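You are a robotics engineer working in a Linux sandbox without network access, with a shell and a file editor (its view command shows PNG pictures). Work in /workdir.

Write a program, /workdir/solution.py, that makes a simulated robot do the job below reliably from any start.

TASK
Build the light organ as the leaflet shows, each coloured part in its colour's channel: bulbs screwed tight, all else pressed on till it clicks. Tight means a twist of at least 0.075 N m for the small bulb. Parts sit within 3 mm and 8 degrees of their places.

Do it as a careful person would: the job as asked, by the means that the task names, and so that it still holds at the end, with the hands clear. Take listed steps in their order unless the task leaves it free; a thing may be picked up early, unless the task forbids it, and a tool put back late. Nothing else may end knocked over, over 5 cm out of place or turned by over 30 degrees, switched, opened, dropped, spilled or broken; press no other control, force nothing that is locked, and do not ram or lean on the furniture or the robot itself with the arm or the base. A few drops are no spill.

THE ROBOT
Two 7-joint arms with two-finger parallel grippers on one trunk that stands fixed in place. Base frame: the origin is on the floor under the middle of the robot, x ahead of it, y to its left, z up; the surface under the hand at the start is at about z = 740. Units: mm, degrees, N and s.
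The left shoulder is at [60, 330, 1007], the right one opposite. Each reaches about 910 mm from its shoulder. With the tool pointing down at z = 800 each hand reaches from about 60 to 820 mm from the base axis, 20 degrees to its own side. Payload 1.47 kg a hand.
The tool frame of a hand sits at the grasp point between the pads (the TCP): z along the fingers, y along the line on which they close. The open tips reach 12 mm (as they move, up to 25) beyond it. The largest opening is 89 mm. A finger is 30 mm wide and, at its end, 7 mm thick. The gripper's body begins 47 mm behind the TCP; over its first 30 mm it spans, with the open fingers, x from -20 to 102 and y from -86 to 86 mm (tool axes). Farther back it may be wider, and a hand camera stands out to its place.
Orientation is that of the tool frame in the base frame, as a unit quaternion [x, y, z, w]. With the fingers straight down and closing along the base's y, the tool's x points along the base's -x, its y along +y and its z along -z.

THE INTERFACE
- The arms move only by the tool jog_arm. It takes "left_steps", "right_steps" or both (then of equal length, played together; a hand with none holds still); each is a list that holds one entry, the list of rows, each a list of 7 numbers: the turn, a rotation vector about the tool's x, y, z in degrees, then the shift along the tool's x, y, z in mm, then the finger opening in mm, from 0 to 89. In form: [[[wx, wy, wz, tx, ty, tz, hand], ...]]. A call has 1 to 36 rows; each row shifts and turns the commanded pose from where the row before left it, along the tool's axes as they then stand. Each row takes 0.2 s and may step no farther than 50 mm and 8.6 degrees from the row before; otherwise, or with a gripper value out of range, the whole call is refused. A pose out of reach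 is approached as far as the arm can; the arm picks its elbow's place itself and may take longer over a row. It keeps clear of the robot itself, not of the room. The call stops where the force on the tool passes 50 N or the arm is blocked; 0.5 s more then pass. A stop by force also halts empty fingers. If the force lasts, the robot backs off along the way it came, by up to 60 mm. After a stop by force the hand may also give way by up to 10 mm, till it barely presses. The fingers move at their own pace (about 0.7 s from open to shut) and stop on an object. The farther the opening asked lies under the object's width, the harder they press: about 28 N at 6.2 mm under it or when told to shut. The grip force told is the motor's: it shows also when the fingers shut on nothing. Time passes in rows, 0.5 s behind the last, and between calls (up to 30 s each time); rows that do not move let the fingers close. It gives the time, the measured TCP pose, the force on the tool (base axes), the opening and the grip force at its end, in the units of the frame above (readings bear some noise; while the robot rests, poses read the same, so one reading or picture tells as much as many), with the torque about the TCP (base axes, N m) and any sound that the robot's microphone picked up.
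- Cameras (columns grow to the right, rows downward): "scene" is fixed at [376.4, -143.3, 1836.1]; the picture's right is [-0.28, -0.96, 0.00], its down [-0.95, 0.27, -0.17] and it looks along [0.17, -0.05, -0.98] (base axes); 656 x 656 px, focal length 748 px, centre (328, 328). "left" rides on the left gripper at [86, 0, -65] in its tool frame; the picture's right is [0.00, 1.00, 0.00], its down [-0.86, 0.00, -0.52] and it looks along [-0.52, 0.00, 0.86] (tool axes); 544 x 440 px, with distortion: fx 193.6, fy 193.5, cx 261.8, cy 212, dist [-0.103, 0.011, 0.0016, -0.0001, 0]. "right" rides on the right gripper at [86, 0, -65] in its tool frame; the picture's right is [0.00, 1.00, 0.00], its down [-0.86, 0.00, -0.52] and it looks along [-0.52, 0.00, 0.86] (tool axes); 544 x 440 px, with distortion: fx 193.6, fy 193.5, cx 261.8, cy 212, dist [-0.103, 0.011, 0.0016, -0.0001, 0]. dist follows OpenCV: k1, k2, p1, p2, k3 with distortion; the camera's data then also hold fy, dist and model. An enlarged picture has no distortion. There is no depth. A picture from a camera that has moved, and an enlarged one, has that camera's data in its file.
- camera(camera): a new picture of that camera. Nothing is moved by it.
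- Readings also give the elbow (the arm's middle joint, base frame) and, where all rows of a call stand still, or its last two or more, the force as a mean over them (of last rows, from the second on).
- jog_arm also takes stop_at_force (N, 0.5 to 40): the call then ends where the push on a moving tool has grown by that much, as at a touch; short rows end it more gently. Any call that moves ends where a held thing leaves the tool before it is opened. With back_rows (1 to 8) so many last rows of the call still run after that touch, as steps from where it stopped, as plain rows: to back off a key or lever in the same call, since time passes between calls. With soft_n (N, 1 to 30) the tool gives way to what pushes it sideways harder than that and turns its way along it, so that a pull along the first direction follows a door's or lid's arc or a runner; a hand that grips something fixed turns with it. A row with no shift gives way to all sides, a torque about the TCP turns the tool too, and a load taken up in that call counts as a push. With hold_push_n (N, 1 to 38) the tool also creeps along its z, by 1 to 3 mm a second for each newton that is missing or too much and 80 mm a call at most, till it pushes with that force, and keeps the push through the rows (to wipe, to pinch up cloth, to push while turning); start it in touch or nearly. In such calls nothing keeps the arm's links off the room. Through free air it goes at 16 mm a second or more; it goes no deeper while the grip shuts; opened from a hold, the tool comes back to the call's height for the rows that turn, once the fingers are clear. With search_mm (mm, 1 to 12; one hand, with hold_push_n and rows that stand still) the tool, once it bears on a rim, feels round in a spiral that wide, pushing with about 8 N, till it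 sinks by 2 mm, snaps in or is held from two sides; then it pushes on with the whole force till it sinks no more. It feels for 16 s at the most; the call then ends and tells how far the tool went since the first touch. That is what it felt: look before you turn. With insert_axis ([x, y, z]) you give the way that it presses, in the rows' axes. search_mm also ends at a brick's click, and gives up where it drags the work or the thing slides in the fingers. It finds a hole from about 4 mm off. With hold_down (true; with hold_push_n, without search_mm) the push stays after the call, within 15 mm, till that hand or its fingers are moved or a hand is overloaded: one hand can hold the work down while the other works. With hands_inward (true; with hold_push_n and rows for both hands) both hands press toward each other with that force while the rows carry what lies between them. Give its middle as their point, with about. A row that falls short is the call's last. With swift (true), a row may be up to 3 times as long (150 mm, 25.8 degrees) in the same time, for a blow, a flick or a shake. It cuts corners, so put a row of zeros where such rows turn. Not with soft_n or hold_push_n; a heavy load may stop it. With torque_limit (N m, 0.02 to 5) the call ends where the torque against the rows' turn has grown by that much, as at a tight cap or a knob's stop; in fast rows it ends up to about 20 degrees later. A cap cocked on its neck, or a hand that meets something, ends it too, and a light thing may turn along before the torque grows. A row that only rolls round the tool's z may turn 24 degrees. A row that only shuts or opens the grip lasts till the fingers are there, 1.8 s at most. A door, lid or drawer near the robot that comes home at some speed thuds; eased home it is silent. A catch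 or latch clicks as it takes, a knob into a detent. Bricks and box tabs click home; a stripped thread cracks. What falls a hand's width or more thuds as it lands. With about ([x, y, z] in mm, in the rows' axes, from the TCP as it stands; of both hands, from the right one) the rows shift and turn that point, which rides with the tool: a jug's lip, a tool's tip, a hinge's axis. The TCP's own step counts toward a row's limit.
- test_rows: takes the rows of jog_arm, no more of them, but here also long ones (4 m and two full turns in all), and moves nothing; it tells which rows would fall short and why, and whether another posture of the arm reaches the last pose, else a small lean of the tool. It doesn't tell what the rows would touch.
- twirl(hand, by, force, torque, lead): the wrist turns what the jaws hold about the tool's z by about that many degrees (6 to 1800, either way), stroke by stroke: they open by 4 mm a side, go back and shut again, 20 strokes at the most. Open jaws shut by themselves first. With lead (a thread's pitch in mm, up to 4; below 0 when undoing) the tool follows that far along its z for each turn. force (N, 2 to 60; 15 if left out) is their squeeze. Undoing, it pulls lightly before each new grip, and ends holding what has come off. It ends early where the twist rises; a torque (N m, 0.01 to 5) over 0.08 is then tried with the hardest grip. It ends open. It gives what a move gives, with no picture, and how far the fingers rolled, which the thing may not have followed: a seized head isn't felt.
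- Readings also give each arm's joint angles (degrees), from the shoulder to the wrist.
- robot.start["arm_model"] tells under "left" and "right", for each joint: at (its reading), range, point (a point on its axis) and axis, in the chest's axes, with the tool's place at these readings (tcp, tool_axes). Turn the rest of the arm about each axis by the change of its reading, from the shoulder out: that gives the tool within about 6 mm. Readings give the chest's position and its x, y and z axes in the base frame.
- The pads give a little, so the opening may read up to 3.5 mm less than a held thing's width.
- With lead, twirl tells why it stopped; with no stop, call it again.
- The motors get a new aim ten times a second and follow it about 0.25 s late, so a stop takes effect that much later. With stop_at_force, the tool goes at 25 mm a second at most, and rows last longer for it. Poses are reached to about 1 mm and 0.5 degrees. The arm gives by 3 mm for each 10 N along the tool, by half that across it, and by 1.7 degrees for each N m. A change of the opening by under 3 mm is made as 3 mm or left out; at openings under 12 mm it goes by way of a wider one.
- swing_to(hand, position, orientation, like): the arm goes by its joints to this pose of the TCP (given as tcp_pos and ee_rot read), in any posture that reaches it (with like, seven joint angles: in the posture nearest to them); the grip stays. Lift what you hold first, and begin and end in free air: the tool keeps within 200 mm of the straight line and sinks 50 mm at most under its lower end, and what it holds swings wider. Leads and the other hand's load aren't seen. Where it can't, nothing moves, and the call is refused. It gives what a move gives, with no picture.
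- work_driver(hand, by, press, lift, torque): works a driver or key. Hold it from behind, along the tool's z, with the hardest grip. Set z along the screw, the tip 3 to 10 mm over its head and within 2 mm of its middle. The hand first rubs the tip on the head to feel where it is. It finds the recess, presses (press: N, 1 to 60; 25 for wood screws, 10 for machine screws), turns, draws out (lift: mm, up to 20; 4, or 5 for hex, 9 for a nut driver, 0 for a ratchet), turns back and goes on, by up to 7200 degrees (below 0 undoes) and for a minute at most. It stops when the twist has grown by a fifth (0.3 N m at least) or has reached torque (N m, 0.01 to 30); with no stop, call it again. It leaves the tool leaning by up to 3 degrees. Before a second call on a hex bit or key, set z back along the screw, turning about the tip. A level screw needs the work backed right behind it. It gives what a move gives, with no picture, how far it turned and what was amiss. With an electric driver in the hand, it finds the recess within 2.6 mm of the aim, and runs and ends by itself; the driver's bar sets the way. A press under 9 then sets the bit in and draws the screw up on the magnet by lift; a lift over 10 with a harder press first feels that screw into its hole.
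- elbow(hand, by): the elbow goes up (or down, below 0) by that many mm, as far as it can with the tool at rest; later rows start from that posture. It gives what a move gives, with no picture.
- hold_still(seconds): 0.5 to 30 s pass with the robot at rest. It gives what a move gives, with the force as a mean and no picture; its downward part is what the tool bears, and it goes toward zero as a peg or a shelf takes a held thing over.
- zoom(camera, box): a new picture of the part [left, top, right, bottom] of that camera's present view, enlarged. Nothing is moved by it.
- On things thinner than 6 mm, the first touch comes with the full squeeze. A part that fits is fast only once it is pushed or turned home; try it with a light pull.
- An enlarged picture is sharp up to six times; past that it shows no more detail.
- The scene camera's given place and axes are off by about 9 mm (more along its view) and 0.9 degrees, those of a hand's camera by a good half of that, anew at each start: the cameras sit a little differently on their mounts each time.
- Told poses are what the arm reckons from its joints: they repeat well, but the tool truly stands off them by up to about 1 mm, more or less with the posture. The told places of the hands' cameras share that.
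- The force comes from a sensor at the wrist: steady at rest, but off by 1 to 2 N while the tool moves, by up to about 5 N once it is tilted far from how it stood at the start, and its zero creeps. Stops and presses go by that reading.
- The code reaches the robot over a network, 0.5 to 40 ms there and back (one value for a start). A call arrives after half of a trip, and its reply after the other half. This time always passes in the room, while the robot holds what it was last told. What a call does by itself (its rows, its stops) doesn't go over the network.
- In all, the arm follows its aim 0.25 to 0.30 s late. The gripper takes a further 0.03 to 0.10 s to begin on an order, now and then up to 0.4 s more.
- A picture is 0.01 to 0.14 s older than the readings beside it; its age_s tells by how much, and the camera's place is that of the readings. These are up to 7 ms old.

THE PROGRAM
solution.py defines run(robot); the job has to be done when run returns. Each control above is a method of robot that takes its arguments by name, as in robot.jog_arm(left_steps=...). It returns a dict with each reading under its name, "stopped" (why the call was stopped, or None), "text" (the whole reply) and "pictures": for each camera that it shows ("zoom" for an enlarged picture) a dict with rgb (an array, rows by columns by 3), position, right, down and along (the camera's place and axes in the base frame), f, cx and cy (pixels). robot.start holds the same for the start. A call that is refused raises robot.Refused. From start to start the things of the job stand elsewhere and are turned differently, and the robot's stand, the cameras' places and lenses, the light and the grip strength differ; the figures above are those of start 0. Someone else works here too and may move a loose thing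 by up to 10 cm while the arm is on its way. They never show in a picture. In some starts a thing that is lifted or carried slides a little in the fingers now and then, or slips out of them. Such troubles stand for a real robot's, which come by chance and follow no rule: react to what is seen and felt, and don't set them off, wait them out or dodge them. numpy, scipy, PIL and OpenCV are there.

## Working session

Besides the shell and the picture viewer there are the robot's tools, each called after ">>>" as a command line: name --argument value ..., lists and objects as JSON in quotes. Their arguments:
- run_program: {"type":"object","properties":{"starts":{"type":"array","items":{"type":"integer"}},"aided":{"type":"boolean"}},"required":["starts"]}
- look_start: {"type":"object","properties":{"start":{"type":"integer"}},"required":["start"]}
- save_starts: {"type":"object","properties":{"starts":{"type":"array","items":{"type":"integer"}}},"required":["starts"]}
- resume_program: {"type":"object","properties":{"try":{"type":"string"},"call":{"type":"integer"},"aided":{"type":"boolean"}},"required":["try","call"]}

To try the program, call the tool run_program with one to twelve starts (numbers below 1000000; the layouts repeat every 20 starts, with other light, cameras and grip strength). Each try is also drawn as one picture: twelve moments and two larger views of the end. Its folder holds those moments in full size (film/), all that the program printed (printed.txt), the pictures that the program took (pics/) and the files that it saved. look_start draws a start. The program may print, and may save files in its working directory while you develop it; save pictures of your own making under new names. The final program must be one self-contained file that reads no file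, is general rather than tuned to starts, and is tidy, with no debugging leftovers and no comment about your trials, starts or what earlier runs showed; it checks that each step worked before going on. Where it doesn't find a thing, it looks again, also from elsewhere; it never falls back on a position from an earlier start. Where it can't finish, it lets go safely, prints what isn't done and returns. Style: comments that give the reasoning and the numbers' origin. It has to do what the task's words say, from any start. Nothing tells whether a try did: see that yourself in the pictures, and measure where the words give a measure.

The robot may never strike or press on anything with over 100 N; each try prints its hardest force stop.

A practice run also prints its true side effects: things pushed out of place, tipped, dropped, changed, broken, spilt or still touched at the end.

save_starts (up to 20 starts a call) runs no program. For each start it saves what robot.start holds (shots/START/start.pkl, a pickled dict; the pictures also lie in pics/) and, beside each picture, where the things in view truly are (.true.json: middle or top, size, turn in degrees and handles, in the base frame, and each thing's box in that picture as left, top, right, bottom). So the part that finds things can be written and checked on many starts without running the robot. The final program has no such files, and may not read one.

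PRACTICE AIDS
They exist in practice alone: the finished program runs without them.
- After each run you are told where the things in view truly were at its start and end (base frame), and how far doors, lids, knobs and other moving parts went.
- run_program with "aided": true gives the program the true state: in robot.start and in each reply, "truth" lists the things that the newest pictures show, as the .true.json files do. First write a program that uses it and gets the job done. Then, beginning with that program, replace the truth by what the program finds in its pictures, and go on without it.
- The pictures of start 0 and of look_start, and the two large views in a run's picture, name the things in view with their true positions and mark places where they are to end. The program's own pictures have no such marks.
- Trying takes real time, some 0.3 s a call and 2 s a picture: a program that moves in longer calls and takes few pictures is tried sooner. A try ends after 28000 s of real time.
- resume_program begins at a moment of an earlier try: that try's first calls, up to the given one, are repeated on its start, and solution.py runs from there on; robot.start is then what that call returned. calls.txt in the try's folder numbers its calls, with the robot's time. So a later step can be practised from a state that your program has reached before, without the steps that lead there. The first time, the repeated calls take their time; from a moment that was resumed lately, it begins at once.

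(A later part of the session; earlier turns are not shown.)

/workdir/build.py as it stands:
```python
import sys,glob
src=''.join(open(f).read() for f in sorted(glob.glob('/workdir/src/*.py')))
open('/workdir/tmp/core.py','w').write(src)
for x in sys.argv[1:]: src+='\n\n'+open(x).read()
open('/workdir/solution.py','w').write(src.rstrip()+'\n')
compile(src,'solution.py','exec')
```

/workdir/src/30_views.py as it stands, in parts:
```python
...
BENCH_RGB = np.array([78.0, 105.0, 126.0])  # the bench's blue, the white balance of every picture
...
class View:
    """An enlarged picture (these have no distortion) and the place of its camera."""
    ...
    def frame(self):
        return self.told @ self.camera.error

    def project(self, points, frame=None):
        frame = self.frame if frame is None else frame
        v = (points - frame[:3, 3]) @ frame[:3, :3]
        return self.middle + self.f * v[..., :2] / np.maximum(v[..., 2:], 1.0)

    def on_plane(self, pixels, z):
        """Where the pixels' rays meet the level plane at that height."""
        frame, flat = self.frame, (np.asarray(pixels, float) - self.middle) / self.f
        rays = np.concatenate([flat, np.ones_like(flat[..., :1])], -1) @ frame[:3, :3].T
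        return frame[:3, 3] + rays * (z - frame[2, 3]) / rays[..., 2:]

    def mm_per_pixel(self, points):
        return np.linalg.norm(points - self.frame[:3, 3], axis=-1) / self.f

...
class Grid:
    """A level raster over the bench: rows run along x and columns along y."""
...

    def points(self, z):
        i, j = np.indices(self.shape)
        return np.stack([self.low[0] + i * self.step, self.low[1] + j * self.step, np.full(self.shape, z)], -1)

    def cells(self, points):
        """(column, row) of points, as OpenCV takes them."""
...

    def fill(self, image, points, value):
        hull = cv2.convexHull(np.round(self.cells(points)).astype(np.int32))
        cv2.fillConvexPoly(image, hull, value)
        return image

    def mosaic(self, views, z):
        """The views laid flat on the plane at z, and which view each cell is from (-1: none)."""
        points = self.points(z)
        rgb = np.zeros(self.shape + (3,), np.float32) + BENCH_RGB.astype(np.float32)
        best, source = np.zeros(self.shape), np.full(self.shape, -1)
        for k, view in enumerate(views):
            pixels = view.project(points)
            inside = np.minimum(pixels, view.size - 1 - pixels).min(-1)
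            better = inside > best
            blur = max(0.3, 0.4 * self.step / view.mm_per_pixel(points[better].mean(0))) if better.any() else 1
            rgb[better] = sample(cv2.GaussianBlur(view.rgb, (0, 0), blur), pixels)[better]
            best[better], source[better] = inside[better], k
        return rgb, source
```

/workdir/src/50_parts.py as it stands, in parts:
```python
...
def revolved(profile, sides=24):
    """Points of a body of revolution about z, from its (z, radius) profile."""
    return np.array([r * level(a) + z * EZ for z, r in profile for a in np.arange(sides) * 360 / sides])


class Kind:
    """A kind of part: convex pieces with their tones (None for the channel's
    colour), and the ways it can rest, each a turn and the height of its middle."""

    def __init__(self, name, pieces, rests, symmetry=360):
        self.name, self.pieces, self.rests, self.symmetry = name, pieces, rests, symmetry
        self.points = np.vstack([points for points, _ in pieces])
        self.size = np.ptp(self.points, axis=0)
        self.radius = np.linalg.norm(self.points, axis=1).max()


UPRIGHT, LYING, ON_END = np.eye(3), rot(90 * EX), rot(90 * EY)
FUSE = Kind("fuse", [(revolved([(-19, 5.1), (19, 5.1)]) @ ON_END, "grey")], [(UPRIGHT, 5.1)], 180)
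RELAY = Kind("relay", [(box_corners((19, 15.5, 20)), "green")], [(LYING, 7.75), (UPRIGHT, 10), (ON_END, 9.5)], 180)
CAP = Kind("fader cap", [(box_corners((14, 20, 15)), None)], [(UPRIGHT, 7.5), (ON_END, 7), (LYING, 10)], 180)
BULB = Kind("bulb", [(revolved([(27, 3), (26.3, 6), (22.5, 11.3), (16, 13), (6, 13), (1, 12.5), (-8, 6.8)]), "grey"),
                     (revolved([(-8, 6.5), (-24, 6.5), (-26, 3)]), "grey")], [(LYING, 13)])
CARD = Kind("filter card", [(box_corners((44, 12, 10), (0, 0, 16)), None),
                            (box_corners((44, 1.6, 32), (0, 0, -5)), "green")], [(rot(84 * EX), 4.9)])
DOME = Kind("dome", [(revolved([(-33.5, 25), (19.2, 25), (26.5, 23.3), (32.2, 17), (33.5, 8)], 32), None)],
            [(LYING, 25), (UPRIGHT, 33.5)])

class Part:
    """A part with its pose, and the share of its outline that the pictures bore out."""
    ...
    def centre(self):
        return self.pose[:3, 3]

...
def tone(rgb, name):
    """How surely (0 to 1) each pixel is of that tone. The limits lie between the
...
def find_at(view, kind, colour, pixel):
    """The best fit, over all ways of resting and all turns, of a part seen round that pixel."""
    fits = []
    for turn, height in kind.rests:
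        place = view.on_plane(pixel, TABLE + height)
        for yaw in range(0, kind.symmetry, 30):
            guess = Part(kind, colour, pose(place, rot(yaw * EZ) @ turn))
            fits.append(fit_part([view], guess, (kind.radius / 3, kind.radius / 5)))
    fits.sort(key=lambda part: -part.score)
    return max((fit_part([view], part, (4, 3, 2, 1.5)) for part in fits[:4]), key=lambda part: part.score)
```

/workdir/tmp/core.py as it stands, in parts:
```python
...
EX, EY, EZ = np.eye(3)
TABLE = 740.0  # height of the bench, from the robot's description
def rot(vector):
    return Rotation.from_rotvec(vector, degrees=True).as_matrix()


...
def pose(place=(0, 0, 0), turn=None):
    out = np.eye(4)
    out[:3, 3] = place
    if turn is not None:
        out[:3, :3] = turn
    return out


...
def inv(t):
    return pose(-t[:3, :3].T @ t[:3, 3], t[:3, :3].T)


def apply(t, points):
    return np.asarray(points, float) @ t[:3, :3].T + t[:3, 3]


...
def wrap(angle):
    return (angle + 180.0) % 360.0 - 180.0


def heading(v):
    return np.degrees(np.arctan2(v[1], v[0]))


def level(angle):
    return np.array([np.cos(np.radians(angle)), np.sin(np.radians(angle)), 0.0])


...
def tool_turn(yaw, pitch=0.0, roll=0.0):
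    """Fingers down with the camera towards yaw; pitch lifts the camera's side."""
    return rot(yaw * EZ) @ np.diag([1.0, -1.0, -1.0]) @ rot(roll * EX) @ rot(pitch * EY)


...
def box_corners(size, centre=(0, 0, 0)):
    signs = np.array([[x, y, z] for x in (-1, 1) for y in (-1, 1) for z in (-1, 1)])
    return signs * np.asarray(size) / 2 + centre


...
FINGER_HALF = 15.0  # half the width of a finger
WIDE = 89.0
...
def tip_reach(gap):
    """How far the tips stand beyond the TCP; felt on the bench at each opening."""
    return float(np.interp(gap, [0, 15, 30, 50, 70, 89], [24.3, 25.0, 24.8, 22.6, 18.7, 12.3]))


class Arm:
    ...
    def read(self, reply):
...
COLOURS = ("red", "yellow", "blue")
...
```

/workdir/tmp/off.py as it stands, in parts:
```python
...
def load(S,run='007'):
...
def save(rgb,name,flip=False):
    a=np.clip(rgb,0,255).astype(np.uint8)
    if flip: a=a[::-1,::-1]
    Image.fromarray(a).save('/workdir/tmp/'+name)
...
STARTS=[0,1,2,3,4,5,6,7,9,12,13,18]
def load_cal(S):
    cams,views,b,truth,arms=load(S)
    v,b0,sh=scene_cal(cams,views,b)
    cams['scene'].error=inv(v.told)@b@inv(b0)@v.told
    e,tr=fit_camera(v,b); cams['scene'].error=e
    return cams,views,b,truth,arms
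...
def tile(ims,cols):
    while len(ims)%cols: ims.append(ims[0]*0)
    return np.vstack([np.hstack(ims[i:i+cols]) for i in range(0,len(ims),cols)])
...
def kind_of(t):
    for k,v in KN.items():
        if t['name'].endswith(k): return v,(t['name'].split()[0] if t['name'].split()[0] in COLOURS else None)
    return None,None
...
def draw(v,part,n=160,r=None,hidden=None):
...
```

View /workdir/tmp/a.png

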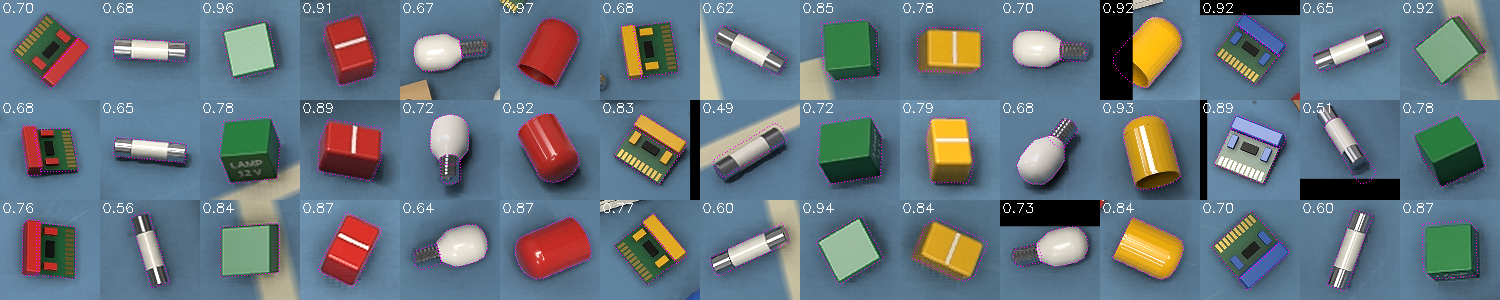

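```bash
cd /workdir && python3 - <<'EOF'
p='/workdir/src/50_parts.py'
s=open(p).read()
s=s.replace('''FUSE = Kind("fuse", [(revolved([(-19, 5.1), (19, 5.1)]) @ ON_END, "grey")], [(UPRIGHT, 5.1)], 180)''',
'''FUSE = Kind("fuse", [(revolved([(a, 5.1), (b, 5.1)]) @ ON_END, name)
                     for a, b, name in ((-10, 10, "white"), (10, 19, "grey"), (-19, -10, "grey"))],
            [(UPRIGHT, 5.1)], 180)''')
open(p,'w').write(s)
EOF
python3 build.py; cd tmp; cat > t6.py <<'EOF'
from off import *
cams,views,b,truth,_=load_cal(2)
sh=pickle.load(open('/workdir/runs/005_start2/shots.pkl','rb'))
print(type(sh),len(sh),[type(x) for x in sh[0]] if not isinstance(sh,dict) else sh.keys())
ims=[]
for s in sh:
    pic=[x for x in (s.values() if isinstance(s,dict) else s) if isinstance(x,dict) and 'rgb' in x][0]
    v=View(pic,cams['right'])
    c=v.on_plane(v.size/2,748)
    t=min(truth,key=lambda t:np.linalg.norm(t['centre'][:2]-c[:2])); k,col=kind_of(t); c=np.array(t['centre'])
    p=find_at(v,k,col,v.project(c+[1,-1,0]))
    ims.append(draw(v,p,240))
    print(str(p),(p.centre-c).round(1),round(wrap(heading(p.pose[:3,0])-t['yaw']),1),round(p.score,2),v.mm_per_pixel(c).round(2))
save(tile(ims,6),'a.png')
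EOF
python3 t6.py
```

```text
<class 'list'> 17 [<class 'str'>, <class 'str'>, <class 'str'>, <class 'str'>, <class 'str'>, <class 'str'>, <class 'str'>, <class 'str'>, <class 'str'>, <class 'str'>, <class 'str'>, <class 'str'>, <class 'str'>, <class 'str'>]Traceback (most recent call last):
  File "/workdir/tmp/t6.py", line 7, in <module>
    pic=[x for x in (s.values() if isinstance(s,dict) else s) if isinstance(x,dict) and 'rgb' in x][0]
        ~~~~~~~~~~~~~~~~~~~~~~~~~~~~~~~~~~~~~~~~~~~~~~~~~~~~~~~~~~~~~~~~~~~~~~~~~~~~~~~~~~~~~~~~~~~^^^
IndexError: list index out of range
```

View /workdir/tmp/a.png

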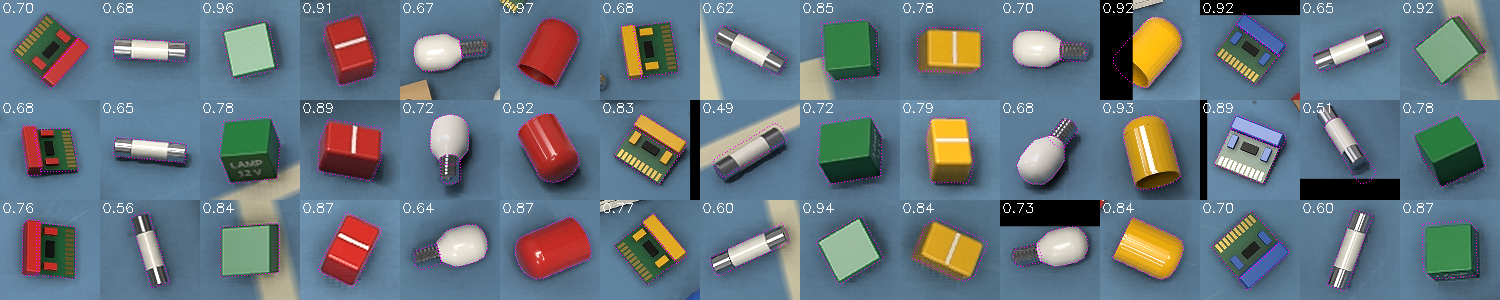

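```bash
cd /workdir/tmp && sed -i 's/pic=\[x for x.*/pic=s/; /^print(type/d' t6.py && python3 t6.py
```

```text
fuse [-1.4 -0.7  0.1] 0.0 0.67 0.2
fuse [-1.3 -0.5  0.1] -0.7 0.58 0.2
fuse [-1.7 -0.6  0.1] -0.1 0.53 0.2
relay [-1.4 -0.9 -0.2] 0.1 0.98 0.2
relay [-1.4 -0.7 -0.3] -0.3 0.97 0.2
relay [-1.7 -0.5 -0.3] -0.4 0.85 0.2
blue filter card [-2.1 -0.9 -0.1] -0.5 0.84 0.2
blue filter card [-1.9 -0.6 -0.1] -0.6 0.72 0.2
red dome [-2.   0.3 -0. ] 89.9 0.94 0.25
red dome [-2.3  0.6 -0. ] 90.1 0.95 0.25
red dome [-1.8  1.7 -0. ] 89.9 0.89 0.25
bulb [-1.1 -0.6 -0. ] -88.6 0.74 0.2
bulb [-1.3 -0.4  0. ] -91.0 0.8 0.2
bulb [-1.   0.4  0. ] -88.7 0.73 0.2
red fader cap [-1.5 -0.6  0.5] 0.1 0.94 0.2
red fader cap [-1.  -1.   0.5] 0.5 0.96 0.2
red fader cap [-1.6  0.4  0.5] 1.3 0.92 0.2
```

View /workdir/tmp/a.png

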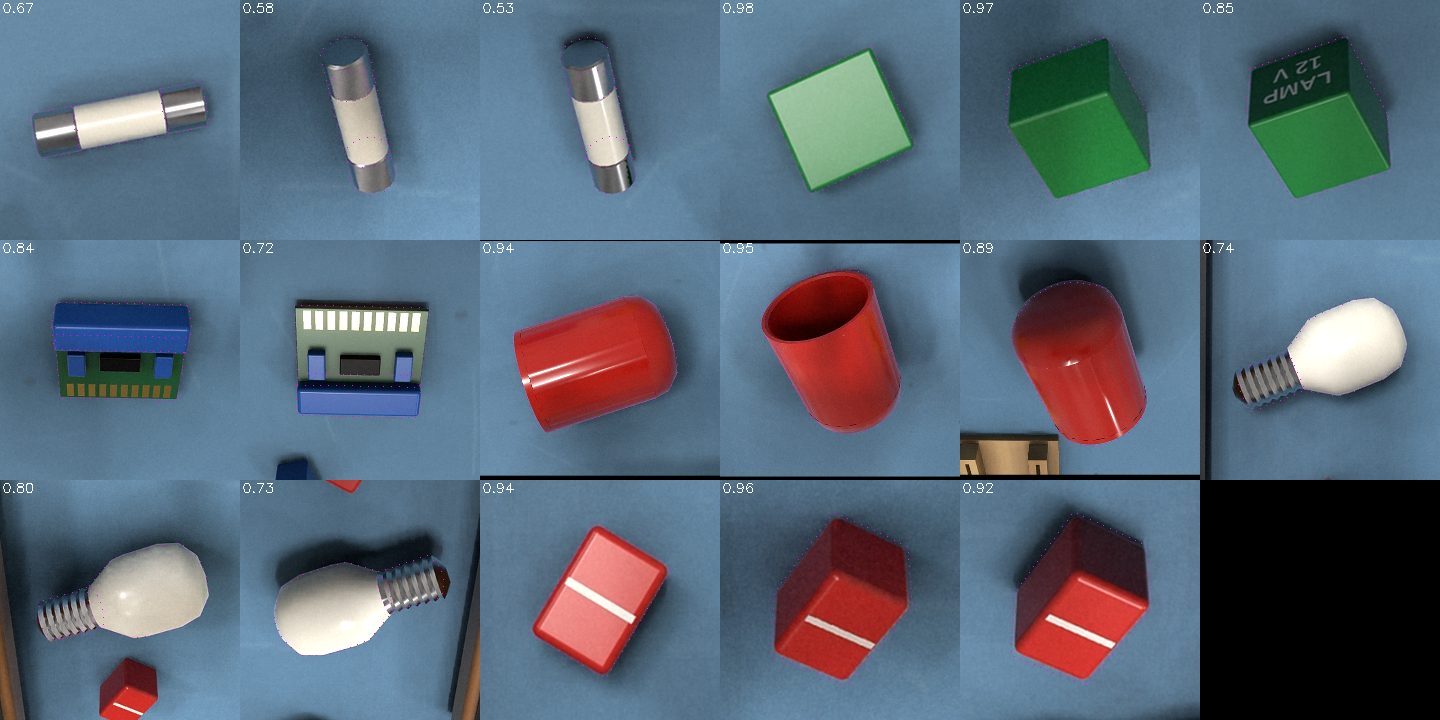

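```bash
cd /workdir && python3 - <<'EOF'
p='/workdir/src/30_views.py'
s=open(p).read()
i=s.index('    def mosaic(self')
s=s[:i]+'''    def warp(self, view, image, z):
        """An image of the view's size, laid flat on the plane at z."""
        cells = np.array([[0, 0], [1, 0], [0, 1]])
        a, b, c = apply(inv(view.frame), np.column_stack([self.place(cells), np.full(3, z)]))
        lens = np.array([[view.f, 0, view.middle[0]], [0, view.f, view.middle[1]], [0, 0, 1]])
        return cv2.warpPerspective(image, lens @ np.column_stack([b - a, c - a, a]), self.shape[::-1],
                                   flags=cv2.INTER_LINEAR | cv2.WARP_INVERSE_MAP)

    def mosaic(self, views, z):
        """The views laid flat on the plane at z, and which view each cell is from (-1: none)."""
        rgb = np.zeros(self.shape + (3,), np.float32) + BENCH_RGB.astype(np.float32)
        best, source = np.zeros(self.shape, np.float32), np.full(self.shape, -1)
        for k, view in enumerate(views):
            u, v = (np.minimum(np.arange(n), np.arange(n)[::-1]).astype(np.float32) for n in view.size)
            inside = self.warp(view, np.minimum.outer(v, u) - 1, z)  # pixels from the picture's border
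            better = inside > best
            blur = max(0.3, 0.4 * self.step / view.mm_per_pixel(view.on_plane(view.size / 2, z)))
            np.copyto(rgb, self.warp(view, cv2.GaussianBlur(view.rgb, (0, 0), blur), z), where=better[..., None])
            best[better], source[better] = inside[better], k
        return rgb, source


'''
s=s.replace('''    def points(self, z):
        i, j = np.indices(self.shape)
        return np.stack([self.low[0] + i * self.step, self.low[1] + j * self.step, np.full(self.shape, z)], -1)

''','')
s=s.replace('''    def fill(self, image, points, value):
        hull = cv2.convexHull(np.round(self.cells(points)).astype(np.int32))
        cv2.fillConvexPoly(image, hull, value)
        return image
''','''    def cover(self, points, margin=0):
        """The cells under the convex hull of the points, grown by the margin."""
        image = np.zeros(self.shape, np.uint8)
        hull = cv2.convexHull(np.round(self.cells(points)).astype(np.int32))
        cv2.fillConvexPoly(image, hull, 1)
        if margin:
            cv2.polylines(image, [hull], True, 1, int(2 * margin / self.step))
        return image.astype(bool)

    def lookup(self, image, points):
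        column, row = np.moveaxis(np.round(self.cells(points)).astype(int), -1, 0)
        return image[np.clip(row, 0, self.shape[0] - 1), np.clip(column, 0, self.shape[1] - 1)]
''')
open(p,'w').write(s)
p='/workdir/src/50_parts.py'
s=open(p).read()
s=s.replace('''    """The best fit, over all ways of resting and all turns, of a part seen round that pixel."""
    fits = []
    for turn, height in kind.rests:
        place = view.on_plane(pixel, TABLE + height)
        for yaw in range(0, kind.symmetry, 30):
            guess = Part(kind, colour, pose(place, rot(yaw * EZ) @ turn))
''','''    """The best fit, over all ways of resting and all turns, of a part whose first
    piece is seen round that pixel."""
    fits, piece = [], kind.pieces[0][0]
    for rest, height in kind.rests:
        for yaw in range(0, kind.symmetry, 30):
            turn = rot(yaw * EZ) @ rest
            offset = turn @ (piece.min(0) + piece.max(0)) / 2
            guess = Part(kind, colour, pose(view.on_plane(pixel, TABLE + height + offset[2]) - offset, turn))
''')
s=s.replace('''    """A kind of part: convex pieces with their tones (None for the channel's
    colour), and the ways it can rest, each a turn and the height of its middle."""

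    def __init__(self, name, pieces, rests, symmetry=360):
        self.name, self.pieces, self.rests, self.symmetry = name, pieces, rests, symmetry
''','''    """A kind of part: convex pieces with their tones (None for the channel's
    colour), the ways it can rest (a turn and the height of its middle), and the
    least and most area that its first piece covers in a picture of the bench."""

    def __init__(self, name, pieces, rests, area, symmetry=360):
        self.name, self.pieces, self.rests, self.area, self.symmetry = name, pieces, rests, area, symmetry
''')
s=s.replace('[(UPRIGHT, 5.1)], 180)','[(UPRIGHT, 5.1)], (70, 520), 180)')
s=s.replace('''"green")], [(LYING, 7.75), (UPRIGHT, 10), (ON_END, 9.5)], 180)''','''"green")],
             [(LYING, 7.75), (UPRIGHT, 10), (ON_END, 9.5)], (150, 1000), 180)''')
s=s.replace('''None)], [(UPRIGHT, 7.5), (ON_END, 7), (LYING, 10)], 180)''','''None)],
           [(UPRIGHT, 7.5), (ON_END, 7), (LYING, 10)], (90, 800), 180)''')
s=s.replace('[(LYING, 13)])','[(LYING, 13)], (350, 1600))')
s=s.replace('''"green")], [(rot(84 * EX), 4.9)])''','''"green")], [(rot(84 * EX), 4.9)], (150, 1400))''')
s=s.replace('[(LYING, 25), (UPRIGHT, 33.5)])','[(LYING, 25), (UPRIGHT, 33.5)], (1000, 6000))')
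open(p,'w').write(s)
EOF
cat > src/60_bench.py <<'EOF'
# --------------------------------------------------------------------------
# What lies where on the bench
# --------------------------------------------------------------------------

BENCH = Grid((180, -880), (1040, 330), 1.0)  # all that either arm can reach
RACK_HEIGHT = 26.0  # the tallest rack; also taken for anything unknown


def disc(diameter):
    return cv2.getStructuringElement(cv2.MORPH_ELLIPSE, (diameter, diameter))


def opened(mask, diameter):
    return cv2.morphologyEx(mask.astype(np.uint8), cv2.MORPH_OPEN, disc(diameter)).astype(bool)


def closed(mask, diameter):
    return cv2.morphologyEx(mask.astype(np.uint8), cv2.MORPH_CLOSE, disc(diameter)).astype(bool)


def blobs(mask):
    """The area and the middle cell of each connected patch."""
    _, _, stats, middles = cv2.connectedComponentsWithStats(mask.astype(np.uint8))
    return zip(stats[1:, cv2.CC_STAT_AREA], middles[1:])


def large_white(rgb):
    """The cells that show the leaflet or an arm: white patches far larger than a bulb."""
    mask = np.zeros(rgb.shape[:2], np.uint8)
    white = opened(tone(rgb, "grey") > 0.5, 7).astype(np.uint8)
    for contour in cv2.findContours(white, cv2.RETR_EXTERNAL, cv2.CHAIN_APPROX_SIMPLE)[0]:
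        if cv2.contourArea(contour) > 4000:
            cv2.drawContours(mask, [contour], -1, 1, -1)
    return mask.astype(bool)


def shadow(grid, view, points, z, margin=0):
    """The cells that a convex thing covers in a view laid flat on the plane at z."""
    return grid.cover(view.on_plane(view.project(points), z), margin)


def find_parts(views, grid, solids, wanted):
    """The parts on the bench that the views show, best first. solids are convex
    things known to stand there; wanted lists pairs of a kind and a colour."""
    z = TABLE + 10
    rgb, source = grid.mosaic(views, z)
    taken = np.zeros(grid.shape, bool)
    for k, view in enumerate(views):
        for points in solids:
            taken |= shadow(grid, view, points, z) & (source == k)
    rgb[taken] = BENCH_RGB
    rgb[large_white(rgb)] = BENCH_RGB
    masks, fits = {}, []
    for kind, colour in wanted:
        name = kind.pieces[0][1] or colour
        name = "white" if name == "grey" else name
        if name not in masks:  # closing bridges a cap's stripe, opening drops the tape's edges
            masks[name] = opened(closed(opened(tone(rgb, name) > 0.4, 3), 4), 5)
        for area, cell in blobs(masks[name]):
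            if kind.area[0] < area * grid.step ** 2 < kind.area[1]:
                point = np.r_[grid.place(cell), z]
                view = views[grid.lookup(source, point)]
                fits.append(find_at(view, kind, colour, view.project(point)))
    parts = []
    for part in sorted(fits, key=lambda part: -part.score):
        if part.score > 0.35 and not any(overlap(part, other) for other in parts):
            parts.append(part)
    return parts


def overlap(a, b):
    """Whether the middle of one of the parts lies within the other's footprint."""
    return any(inside(p.centre[None, :2], q.points[:, :2], 0)[0] for p, q in ((a, b), (b, a)))


def fixtures(views, solids):
    """Heights over the bench of all that the views show besides the solids: the
    racks, the leaflet and the neighbour's things."""
    standing = np.ones(BENCH.shape, bool)
    for z in (TABLE + 12, TABLE):  # what stands upright covers its footprint on both planes
        rgb, source = BENCH.mosaic(views, z)
        warmth = (rgb[..., 0] - rgb[..., 2]) / (rgb.mean(-1) + 10)  # bench -0.42, tape 0.2, wood 0.5
        tape = (abs(warmth - 0.2) < 0.06) & (rgb.mean(-1) > 110)
        standing &= (warmth > -0.2) & ~tape | (tone(rgb, "green") + tone(rgb, "blue") > 0.5)
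        for points in solids:
            standing &= ~shadow(BENCH, views[0], points, z, 3)
    heights = closed(opened(standing, 5), 9) * np.float32(RACK_HEIGHT)
    # The leaflet leans back from its lower edge, by less than 70 degrees.
    leaflet = closed(large_white(rgb * standing[..., None] + BENCH_RGB.astype(np.float32) * ~standing[..., None]), 15)
    leaflet[:int(700 - BENCH.low[0])] = False
    slope = np.cumsum(np.maximum.accumulate(leaflet, axis=0), axis=0) * np.float32(2.7)
    return np.maximum(heights, np.minimum(slope, 400))


EOF
python3 build.py; cd tmp; cat > t7.py <<'EOF'
from off import *
ALL=[(FUSE,None),(RELAY,None),(BULB,None)]+[(k,c) for k in (CAP,CARD,DOME) for c in COLOURS]
out=[]
for S in (list(map(int,sys.argv[1:])) or STARTS):
    cams,views,b,truth,_=load_cal(S)
    tiles=[v for g,v in views if g=='tile']
    base=[apply(b,box_corners((224,164,22),(0,0,-11))),apply(b,box_corners((190,130,20),(0,0,10)))]
    t0=time.time()
    parts=find_parts(tiles,BENCH,base,ALL); t1=time.time()
    s=f'{S} {t1-t0:.1f}s '
    for k,c in ALL:
        s+=f"{k.name[:4]}{(c or ' ')[0]}:"+','.join(f'{p.score:.2f}' for p in parts if p.kind is k and p.colour==c)+' '
    print(s)
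    for t in truth:
        k,col=kind_of(t)
        if k is None: continue
        d=min([np.linalg.norm(p.centre-t['centre']) for p in parts if p.kind is k and p.colour==col]+[999])
        if d>3: print('   MISS',t['name'],t['centre'],t['tilt'],round(d,1))
    h=fixtures(tiles,base+[p.points for p in parts])
    rgb,src=BENCH.mosaic(tiles,748); rgb[...,0]+=np.clip(h*4,0,110)+h*.3
    im=np.ascontiguousarray(rgb[::-1,::-1])
    for p in parts:
        c=BENCH.shape[::-1]-BENCH.cells(p.centre); cv2.putText(im,f'{p.kind.name[:5]}{p.score:.1f}',(int(c[0])+8,int(c[1])),0,0.8,(255,255,255),2)
    out.append(cv2.resize(im,None,fx=.41,fy=.41,interpolation=cv2.INTER_AREA))
save(tile(out,3),'a.png')
EOF
python3 t7.py
```

```text
0 2.2s fuse :0.67,0.67,0.65 rela :0.96,0.92,0.85,0.63,0.40 bulb :0.71,0.70,0.67 fader:0.91 fadey:0.78,0.72,0.54,0.47,0.46 fadeb:0.85 filtr:0.70 filty: filtb:0.92 domer:0.97 domey:0.92 domeb:0.97 
   MISS yellow filter card [704.0, -197.0, 745.0] 84 999
1 1.9s fuse :0.67,0.66,0.62,0.46,0.39 rela :0.95,0.84,0.77,0.45 bulb :0.81,0.79,0.60,0.42 fader:0.92 fadey:0.84,0.48,0.39,0.38 fadeb:0.94 filtr:0.82 filty:0.68 filtb:0.87 domer:0.84 domey:0.86 domeb:0.97 
2 1.8s fuse :0.73,0.69,0.65,0.43 rela :0.94,0.92,0.74,0.73 bulb :0.82,0.73,0.72 fader:0.86 fadey:0.84,0.57,0.48,0.48,0.40 fadeb:0.89 filtr:0.86 filty: filtb:0.74 domer:0.98 domey:0.91 domeb:0.99 
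   MISS red lamp dome [492.0, -540.0, 765.0] 90 3.7
   MISS yellow filter card [721.0, -515.0, 745.0] 84 999
3 2.0s fuse :0.71,0.63,0.51 rela :0.78,0.78,0.72 bulb :0.72,0.72,0.68 fader:0.89 fadey:0.79 fadeb:0.91 filtr:0.68 filty:0.83 filtb:0.89 domer:0.93 domey:0.93 domeb:0.74 
   MISS cartridge fuse [567.0, 57.0, 745.0] 0 3.3
4 1.4s fuse :0.67,0.59,0.59 rela :0.97,0.94,0.81 bulb :0.81,0.73,0.69 fader:0.88 fadey:0.77,0.54,0.54 fadeb:0.91 filtr:0.74 filty:0.76 filtb:0.78 domer:0.86 domey:0.84 domeb:0.94 
   MISS yellow filter card [564.0, -398.0, 748.0] 93 3.4
   MISS lamp relay [631.0, -298.0, 748.0] 90 3.3
5 1.9s fuse :0.66,0.63,0.58,0.37 rela :0.91,0.91,0.83 bulb :0.76,0.71,0.67 fader:0.91 fadey:0.78,0.55,0.54,0.52,0.47 fadeb:0.93 filtr:0.74 filty:0.90 filtb:0.70 domer:0.98 domey:0.87 domeb:0.91 
   MISS red lamp dome [681.0, -592.0, 765.0] 90 3.3
   MISS yellow lamp dome [764.0, -345.0, 765.0] 90 3.4
6 2.0s fuse :0.71,0.65,0.61 rela :0.94,0.87,0.84 bulb :0.80,0.72,0.64 fader:0.87 fadey:0.84,0.51,0.48,0.46 fadeb:0.95 filtr:0.76 filty:0.77 filtb:0.70 domer:0.87 domey:0.84 domeb:0.94 
7 1.7s fuse :0.62,0.60,0.60 rela :0.94,0.92,0.82,0.72 bulb :0.75,0.74,0.73 fader:0.90 fadey:0.67,0.54,0.54,0.47 fadeb:0.91,0.58 filtr:0.80 filty:0.74 filtb: domer:0.86 domey:0.87 domeb:0.95 
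   MISS blue filter card [417.0, -293.0, 745.0] 84 999
9 2.0s fuse :0.69,0.59,0.47,0.36 rela :0.87,0.85,0.79,0.64,0.63 bulb :0.68,0.64,0.57,0.35 fader:0.89,0.50 fadey:0.75,0.60,0.60,0.57,0.56 fadeb:0.89 filtr: filty: filtb:0.86 domer:0.89 domey:0.95 domeb:0.96 
   MISS red filter card [680.0, -148.0, 745.0] 84 999
   MISS yellow filter card [706.0, -363.0, 745.0] 84 999
12 1.9s fuse :0.65,0.58,0.53,0.38,0.35 rela :0.88,0.85,0.80,0.64 bulb :0.70,0.66,0.58 fader:0.87 fadey:0.79,0.47,0.46,0.45,0.43 fadeb:0.89 filtr:0.92 filty: filtb:0.71 domer:0.93 domey:0.86 domeb:0.90 
   MISS yellow filter card [416.0, -119.0, 745.0] 84 999
   MISS cartridge fuse [554.0, 62.0, 751.0] 24 6.3
   MISS lamp relay [521.0, -32.0, 748.0] 90 3.5
13 1.8s fuse :0.65,0.61,0.57,0.38,0.36 rela :0.96,0.95,0.94 bulb :0.82,0.76,0.76,0.35 fader:0.90 fadey:0.78,0.52,0.46,0.46,0.37 fadeb:0.93 filtr:0.75 filty:0.88 filtb:0.75 domer:0.96 domey:0.89 domeb:0.86 
   MISS red filter card [633.0, -686.0, 745.0] 84 3.3
18 1.4s fuse :0.65,0.59,0.59 rela :0.94,0.93,0.78 bulb :0.81,0.75,0.71 fader:0.90 fadey:0.87,0.54,0.53 fadeb:0.93 filtr:0.77 filty:0.74 filtb:0.83 domer:0.95 domey:0.94 domeb:0.99 
   MISS lamp relay [733.0, 25.0, 748.0] 90 3.6
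   MISS yellow filter card [757.0, -643.0, 745.0] 84 3.4
```

View /workdir/tmp/a.png

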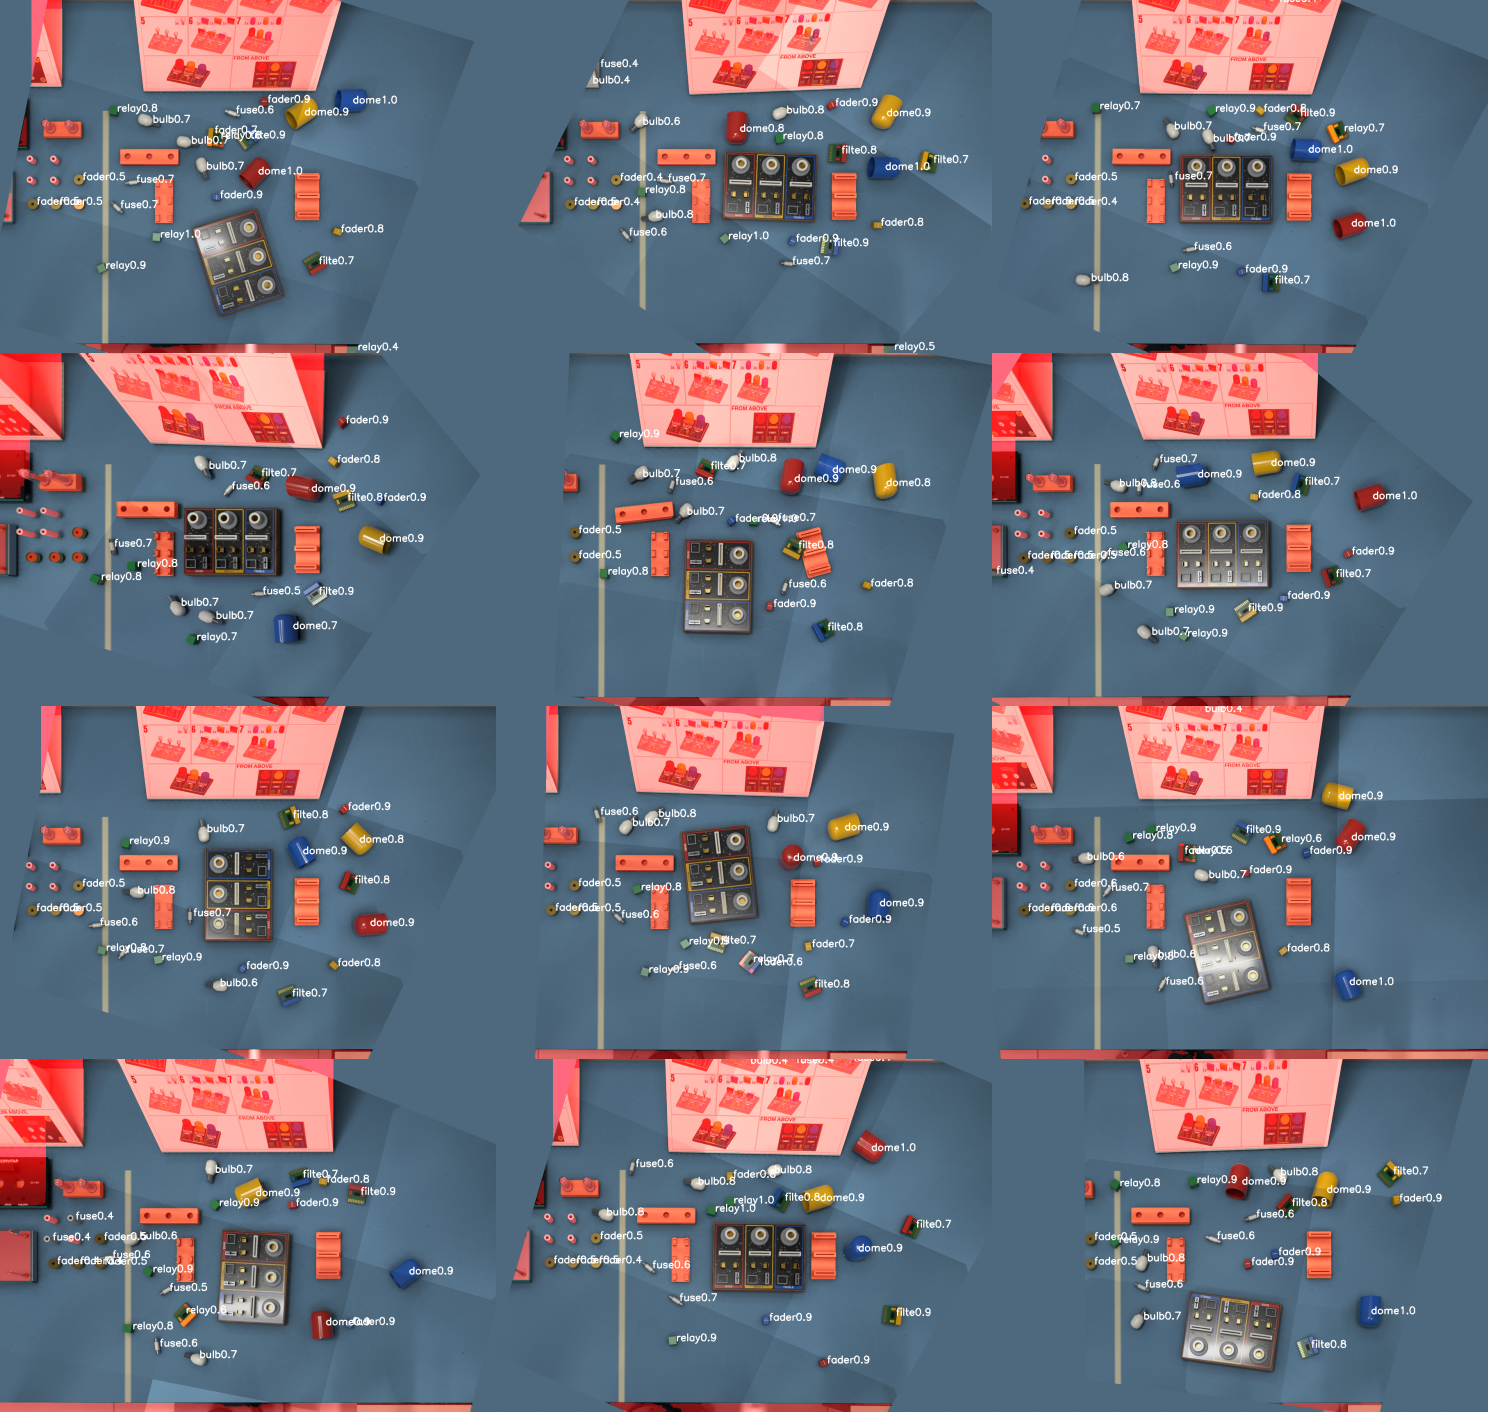

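```bash
cd /workdir && python3 - <<'EOF'
p='/workdir/src/60_bench.py'
s=open(p).read()
s=s.replace('''    parts = []
    for part in sorted(fits, key=lambda part: -part.score):
        if part.score > 0.35 and not any(overlap(part, other) for other in parts):
            parts.append(part)
    return parts
''','''    parts = []  # a small model may fit a piece of a large part, so size counts too
    for part in sorted(fits, key=lambda part: -part.score ** 2 * part.kind.radius):
        if part.score > 0.35 and not any(overlap(part, other) for other in parts):
            parts.append(part)
    return sorted(parts, key=lambda part: -part.score)
''')
open(p,'w').write(s)
EOF
cat > src/70_grips.py <<'EOF'
# --------------------------------------------------------------------------
# Grips
# --------------------------------------------------------------------------

def gripper_boxes(gap):
    """The gripper as boxes in the tool frame: from its description and from pictures of it."""
    tip, half = tip_reach(gap), gap / 2
    boxes = [((-20, -52, -77), (37, 52, -47)), ((20, -20, -85), (102, 20, -47)), ((-60, -52, -250), (40, 52, -77))]
    for inner, outer, top, end in ((half, half + 7, tip - 12, tip), (half, half + 13, tip - 55, tip - 12),
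                                   (half, 55 + 0.35 * gap, -77, tip - 55)):
        boxes += [((-FINGER_HALF, inner, top), (FINGER_HALF, outer, end)),
                  ((-FINGER_HALF, -outer, top), (FINGER_HALF, -inner, end))]
    return np.array(boxes, float)


def gripper_points(gap):
    """Points on the gripper's surface, closest together at the fingertips."""
    points = []
    for low, high in gripper_boxes(gap):
        spacing = 3.5 if high[2] > -30 else 10.0
        axes = [np.linspace(a, b, int((b - a) / spacing) + 2) for a, b in zip(low, high)]
        cloud = np.stack(np.meshgrid(*axes), -1).reshape(-1, 3)
        points.append(cloud[((cloud == low) | (cloud == high)).any(1)])
    return np.vstack(points)


def behind_gripper(gap, tool=None):
    """A test for places that the gripper hides from a view, or that lie right next to it."""
    boxes = gripper_boxes(gap)[3:] + np.array([[-1.0], [1.0]])

    def hidden(view, places):
        into = inv(view.tool if tool is None else tool)
        eye, ends = apply(into, view.frame[:3, 3]), apply(into, places)
        rays = ends - eye + 1e-9
        bounds = (boxes[:, :, None] - eye) / rays
        enter, leave = bounds.min(1).max(-1), bounds.max(1).min(-1)
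        return ((enter < leave) & (leave > 0)).any(0)

    return hidden


def clash(tool, gap, heights):
    """How many mm deep the gripper would reach into things, at the worst place."""
    points = apply(tool, gripper_points(gap))
    tops = BENCH.lookup(heights, points)
    return max(0.0, np.where(tops > 0, TABLE + tops + 2 - points[:, 2], TABLE - points[:, 2]).max())


def extent(part, direction):
    along = (part.points - part.centre) @ direction
    return along.min(), along.max()


class Grip:
    """A tool pose at a part, the width between the pads there, and the opening to come in with."""

    def __init__(self, tool, width, play=5.0):
        self.tool, self.width, self.opening = tool, width, min(WIDE, width + 2 * play)


def grip_from_above(point, yaw, pitch, width, tips, play=5.0):
    """A grip whose pads have the point in their middle, with their lowest
    corners so many mm over the bench."""
    turn, lean = tool_turn(yaw, pitch), np.radians(max(abs(pitch), 0.1))
    side = -1.0 if pitch >= 0 else 1.0  # of the corner that is lowest
    height = max(point[2] - TABLE - tips, 1.0)
    near = -height * np.tan(lean)  # the pad's ends at the point's height, from that corner
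    far = min(height / np.tan(lean), near + 2 * FINGER_HALF / np.cos(lean))
    corner = np.r_[point[:2], TABLE + tips] + side * level(yaw) * (near + far) / 2
    return Grip(pose(corner - turn @ [side * FINGER_HALF, 0, tip_reach(width)], turn), width, play)


EOF
python3 build.py; cd tmp; python3 t7.py | grep -v "3\.[0-9]$" | cut -c1-250
```

```text
0 3.4s fuse :0.67,0.67,0.65 rela :0.96,0.92,0.85,0.40 bulb :0.71,0.70,0.67 fader:0.91 fadey:0.78,0.54,0.47,0.46 fadeb:0.85 filtr:0.70 filty:0.68 filtb:0.92 domer:0.97 domey:0.92 domeb:0.97 
1 1.9s fuse :0.67,0.66,0.62,0.46,0.39 rela :0.95,0.84,0.77,0.45 bulb :0.81,0.79,0.60,0.42 fader:0.92 fadey:0.84,0.48,0.39,0.38 fadeb:0.94 filtr:0.82 filty:0.68 filtb:0.87 domer:0.84 domey:0.86 domeb:0.97 
2 1.8s fuse :0.73,0.69,0.65,0.43 rela :0.94,0.92,0.73 bulb :0.82,0.73,0.72 fader:0.86 fadey:0.84,0.57,0.48,0.48,0.40 fadeb:0.89 filtr:0.86 filty:0.67 filtb:0.74 domer:0.98 domey:0.91 domeb:0.99 
3 2.1s fuse :0.71,0.63,0.51 rela :0.78,0.78,0.72 bulb :0.72,0.72,0.68 fader:0.89 fadey:0.79 fadeb:0.91 filtr:0.68 filty:0.83 filtb:0.89 domer:0.93 domey:0.93 domeb:0.74 
4 1.5s fuse :0.67,0.59,0.59 rela :0.97,0.94,0.81 bulb :0.81,0.73,0.69 fader:0.88 fadey:0.77,0.54,0.54 fadeb:0.91 filtr:0.74 filty:0.76 filtb:0.78 domer:0.86 domey:0.84 domeb:0.94 
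5 2.0s fuse :0.66,0.63,0.58,0.37 rela :0.91,0.91,0.83 bulb :0.76,0.71,0.67 fader:0.91 fadey:0.78,0.55,0.54,0.52,0.47 fadeb:0.93 filtr:0.74 filty:0.90 filtb:0.70 domer:0.98 domey:0.87 domeb:0.91 
6 1.9s fuse :0.71,0.65,0.61 rela :0.94,0.87,0.84 bulb :0.80,0.72,0.64 fader:0.87 fadey:0.84,0.51,0.48,0.46 fadeb:0.95 filtr:0.76 filty:0.77 filtb:0.70 domer:0.87 domey:0.84 domeb:0.94 
7 1.8s fuse :0.62,0.60,0.60 rela :0.94,0.92,0.82 bulb :0.75,0.74,0.73 fader:0.90 fadey:0.67,0.54,0.54,0.47 fadeb:0.91 filtr:0.80 filty:0.74 filtb:0.67 domer:0.86 domey:0.87 domeb:0.95 
9 2.2s fuse :0.69,0.59,0.47,0.36 rela :0.87,0.85,0.79 bulb :0.68,0.64,0.57,0.35 fader:0.89 fadey:0.75,0.60,0.60,0.57,0.56 fadeb:0.89 filtr:0.62 filty:0.62 filtb:0.86 domer:0.89 domey:0.95 domeb:0.96 
12 2.1s fuse :0.65,0.58,0.53,0.38,0.35 rela :0.88,0.85,0.80 bulb :0.70,0.66,0.58 fader:0.87 fadey:0.79,0.47,0.46,0.45,0.43 fadeb:0.89 filtr:0.92 filty:0.55 filtb:0.71 domer:0.93 domey:0.86 domeb:0.90 
   MISS cartridge fuse [554.0, 62.0, 751.0] 24 6.3
13 2.2s fuse :0.65,0.61,0.57,0.38,0.36 rela :0.96,0.95,0.94 bulb :0.82,0.76,0.76,0.35 fader:0.90 fadey:0.78,0.52,0.46,0.46,0.37 fadeb:0.93 filtr:0.75 filty:0.88 filtb:0.75 domer:0.96 domey:0.89 domeb:0.86 
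18 1.5s fuse :0.65,0.59,0.59 rela :0.94,0.93,0.78 bulb :0.81,0.75,0.71 fader:0.90 fadey:0.87,0.54,0.53 fadeb:0.93 filtr:0.77 filty:0.74 filtb:0.83 domer:0.95 domey:0.94 domeb:0.99 
```

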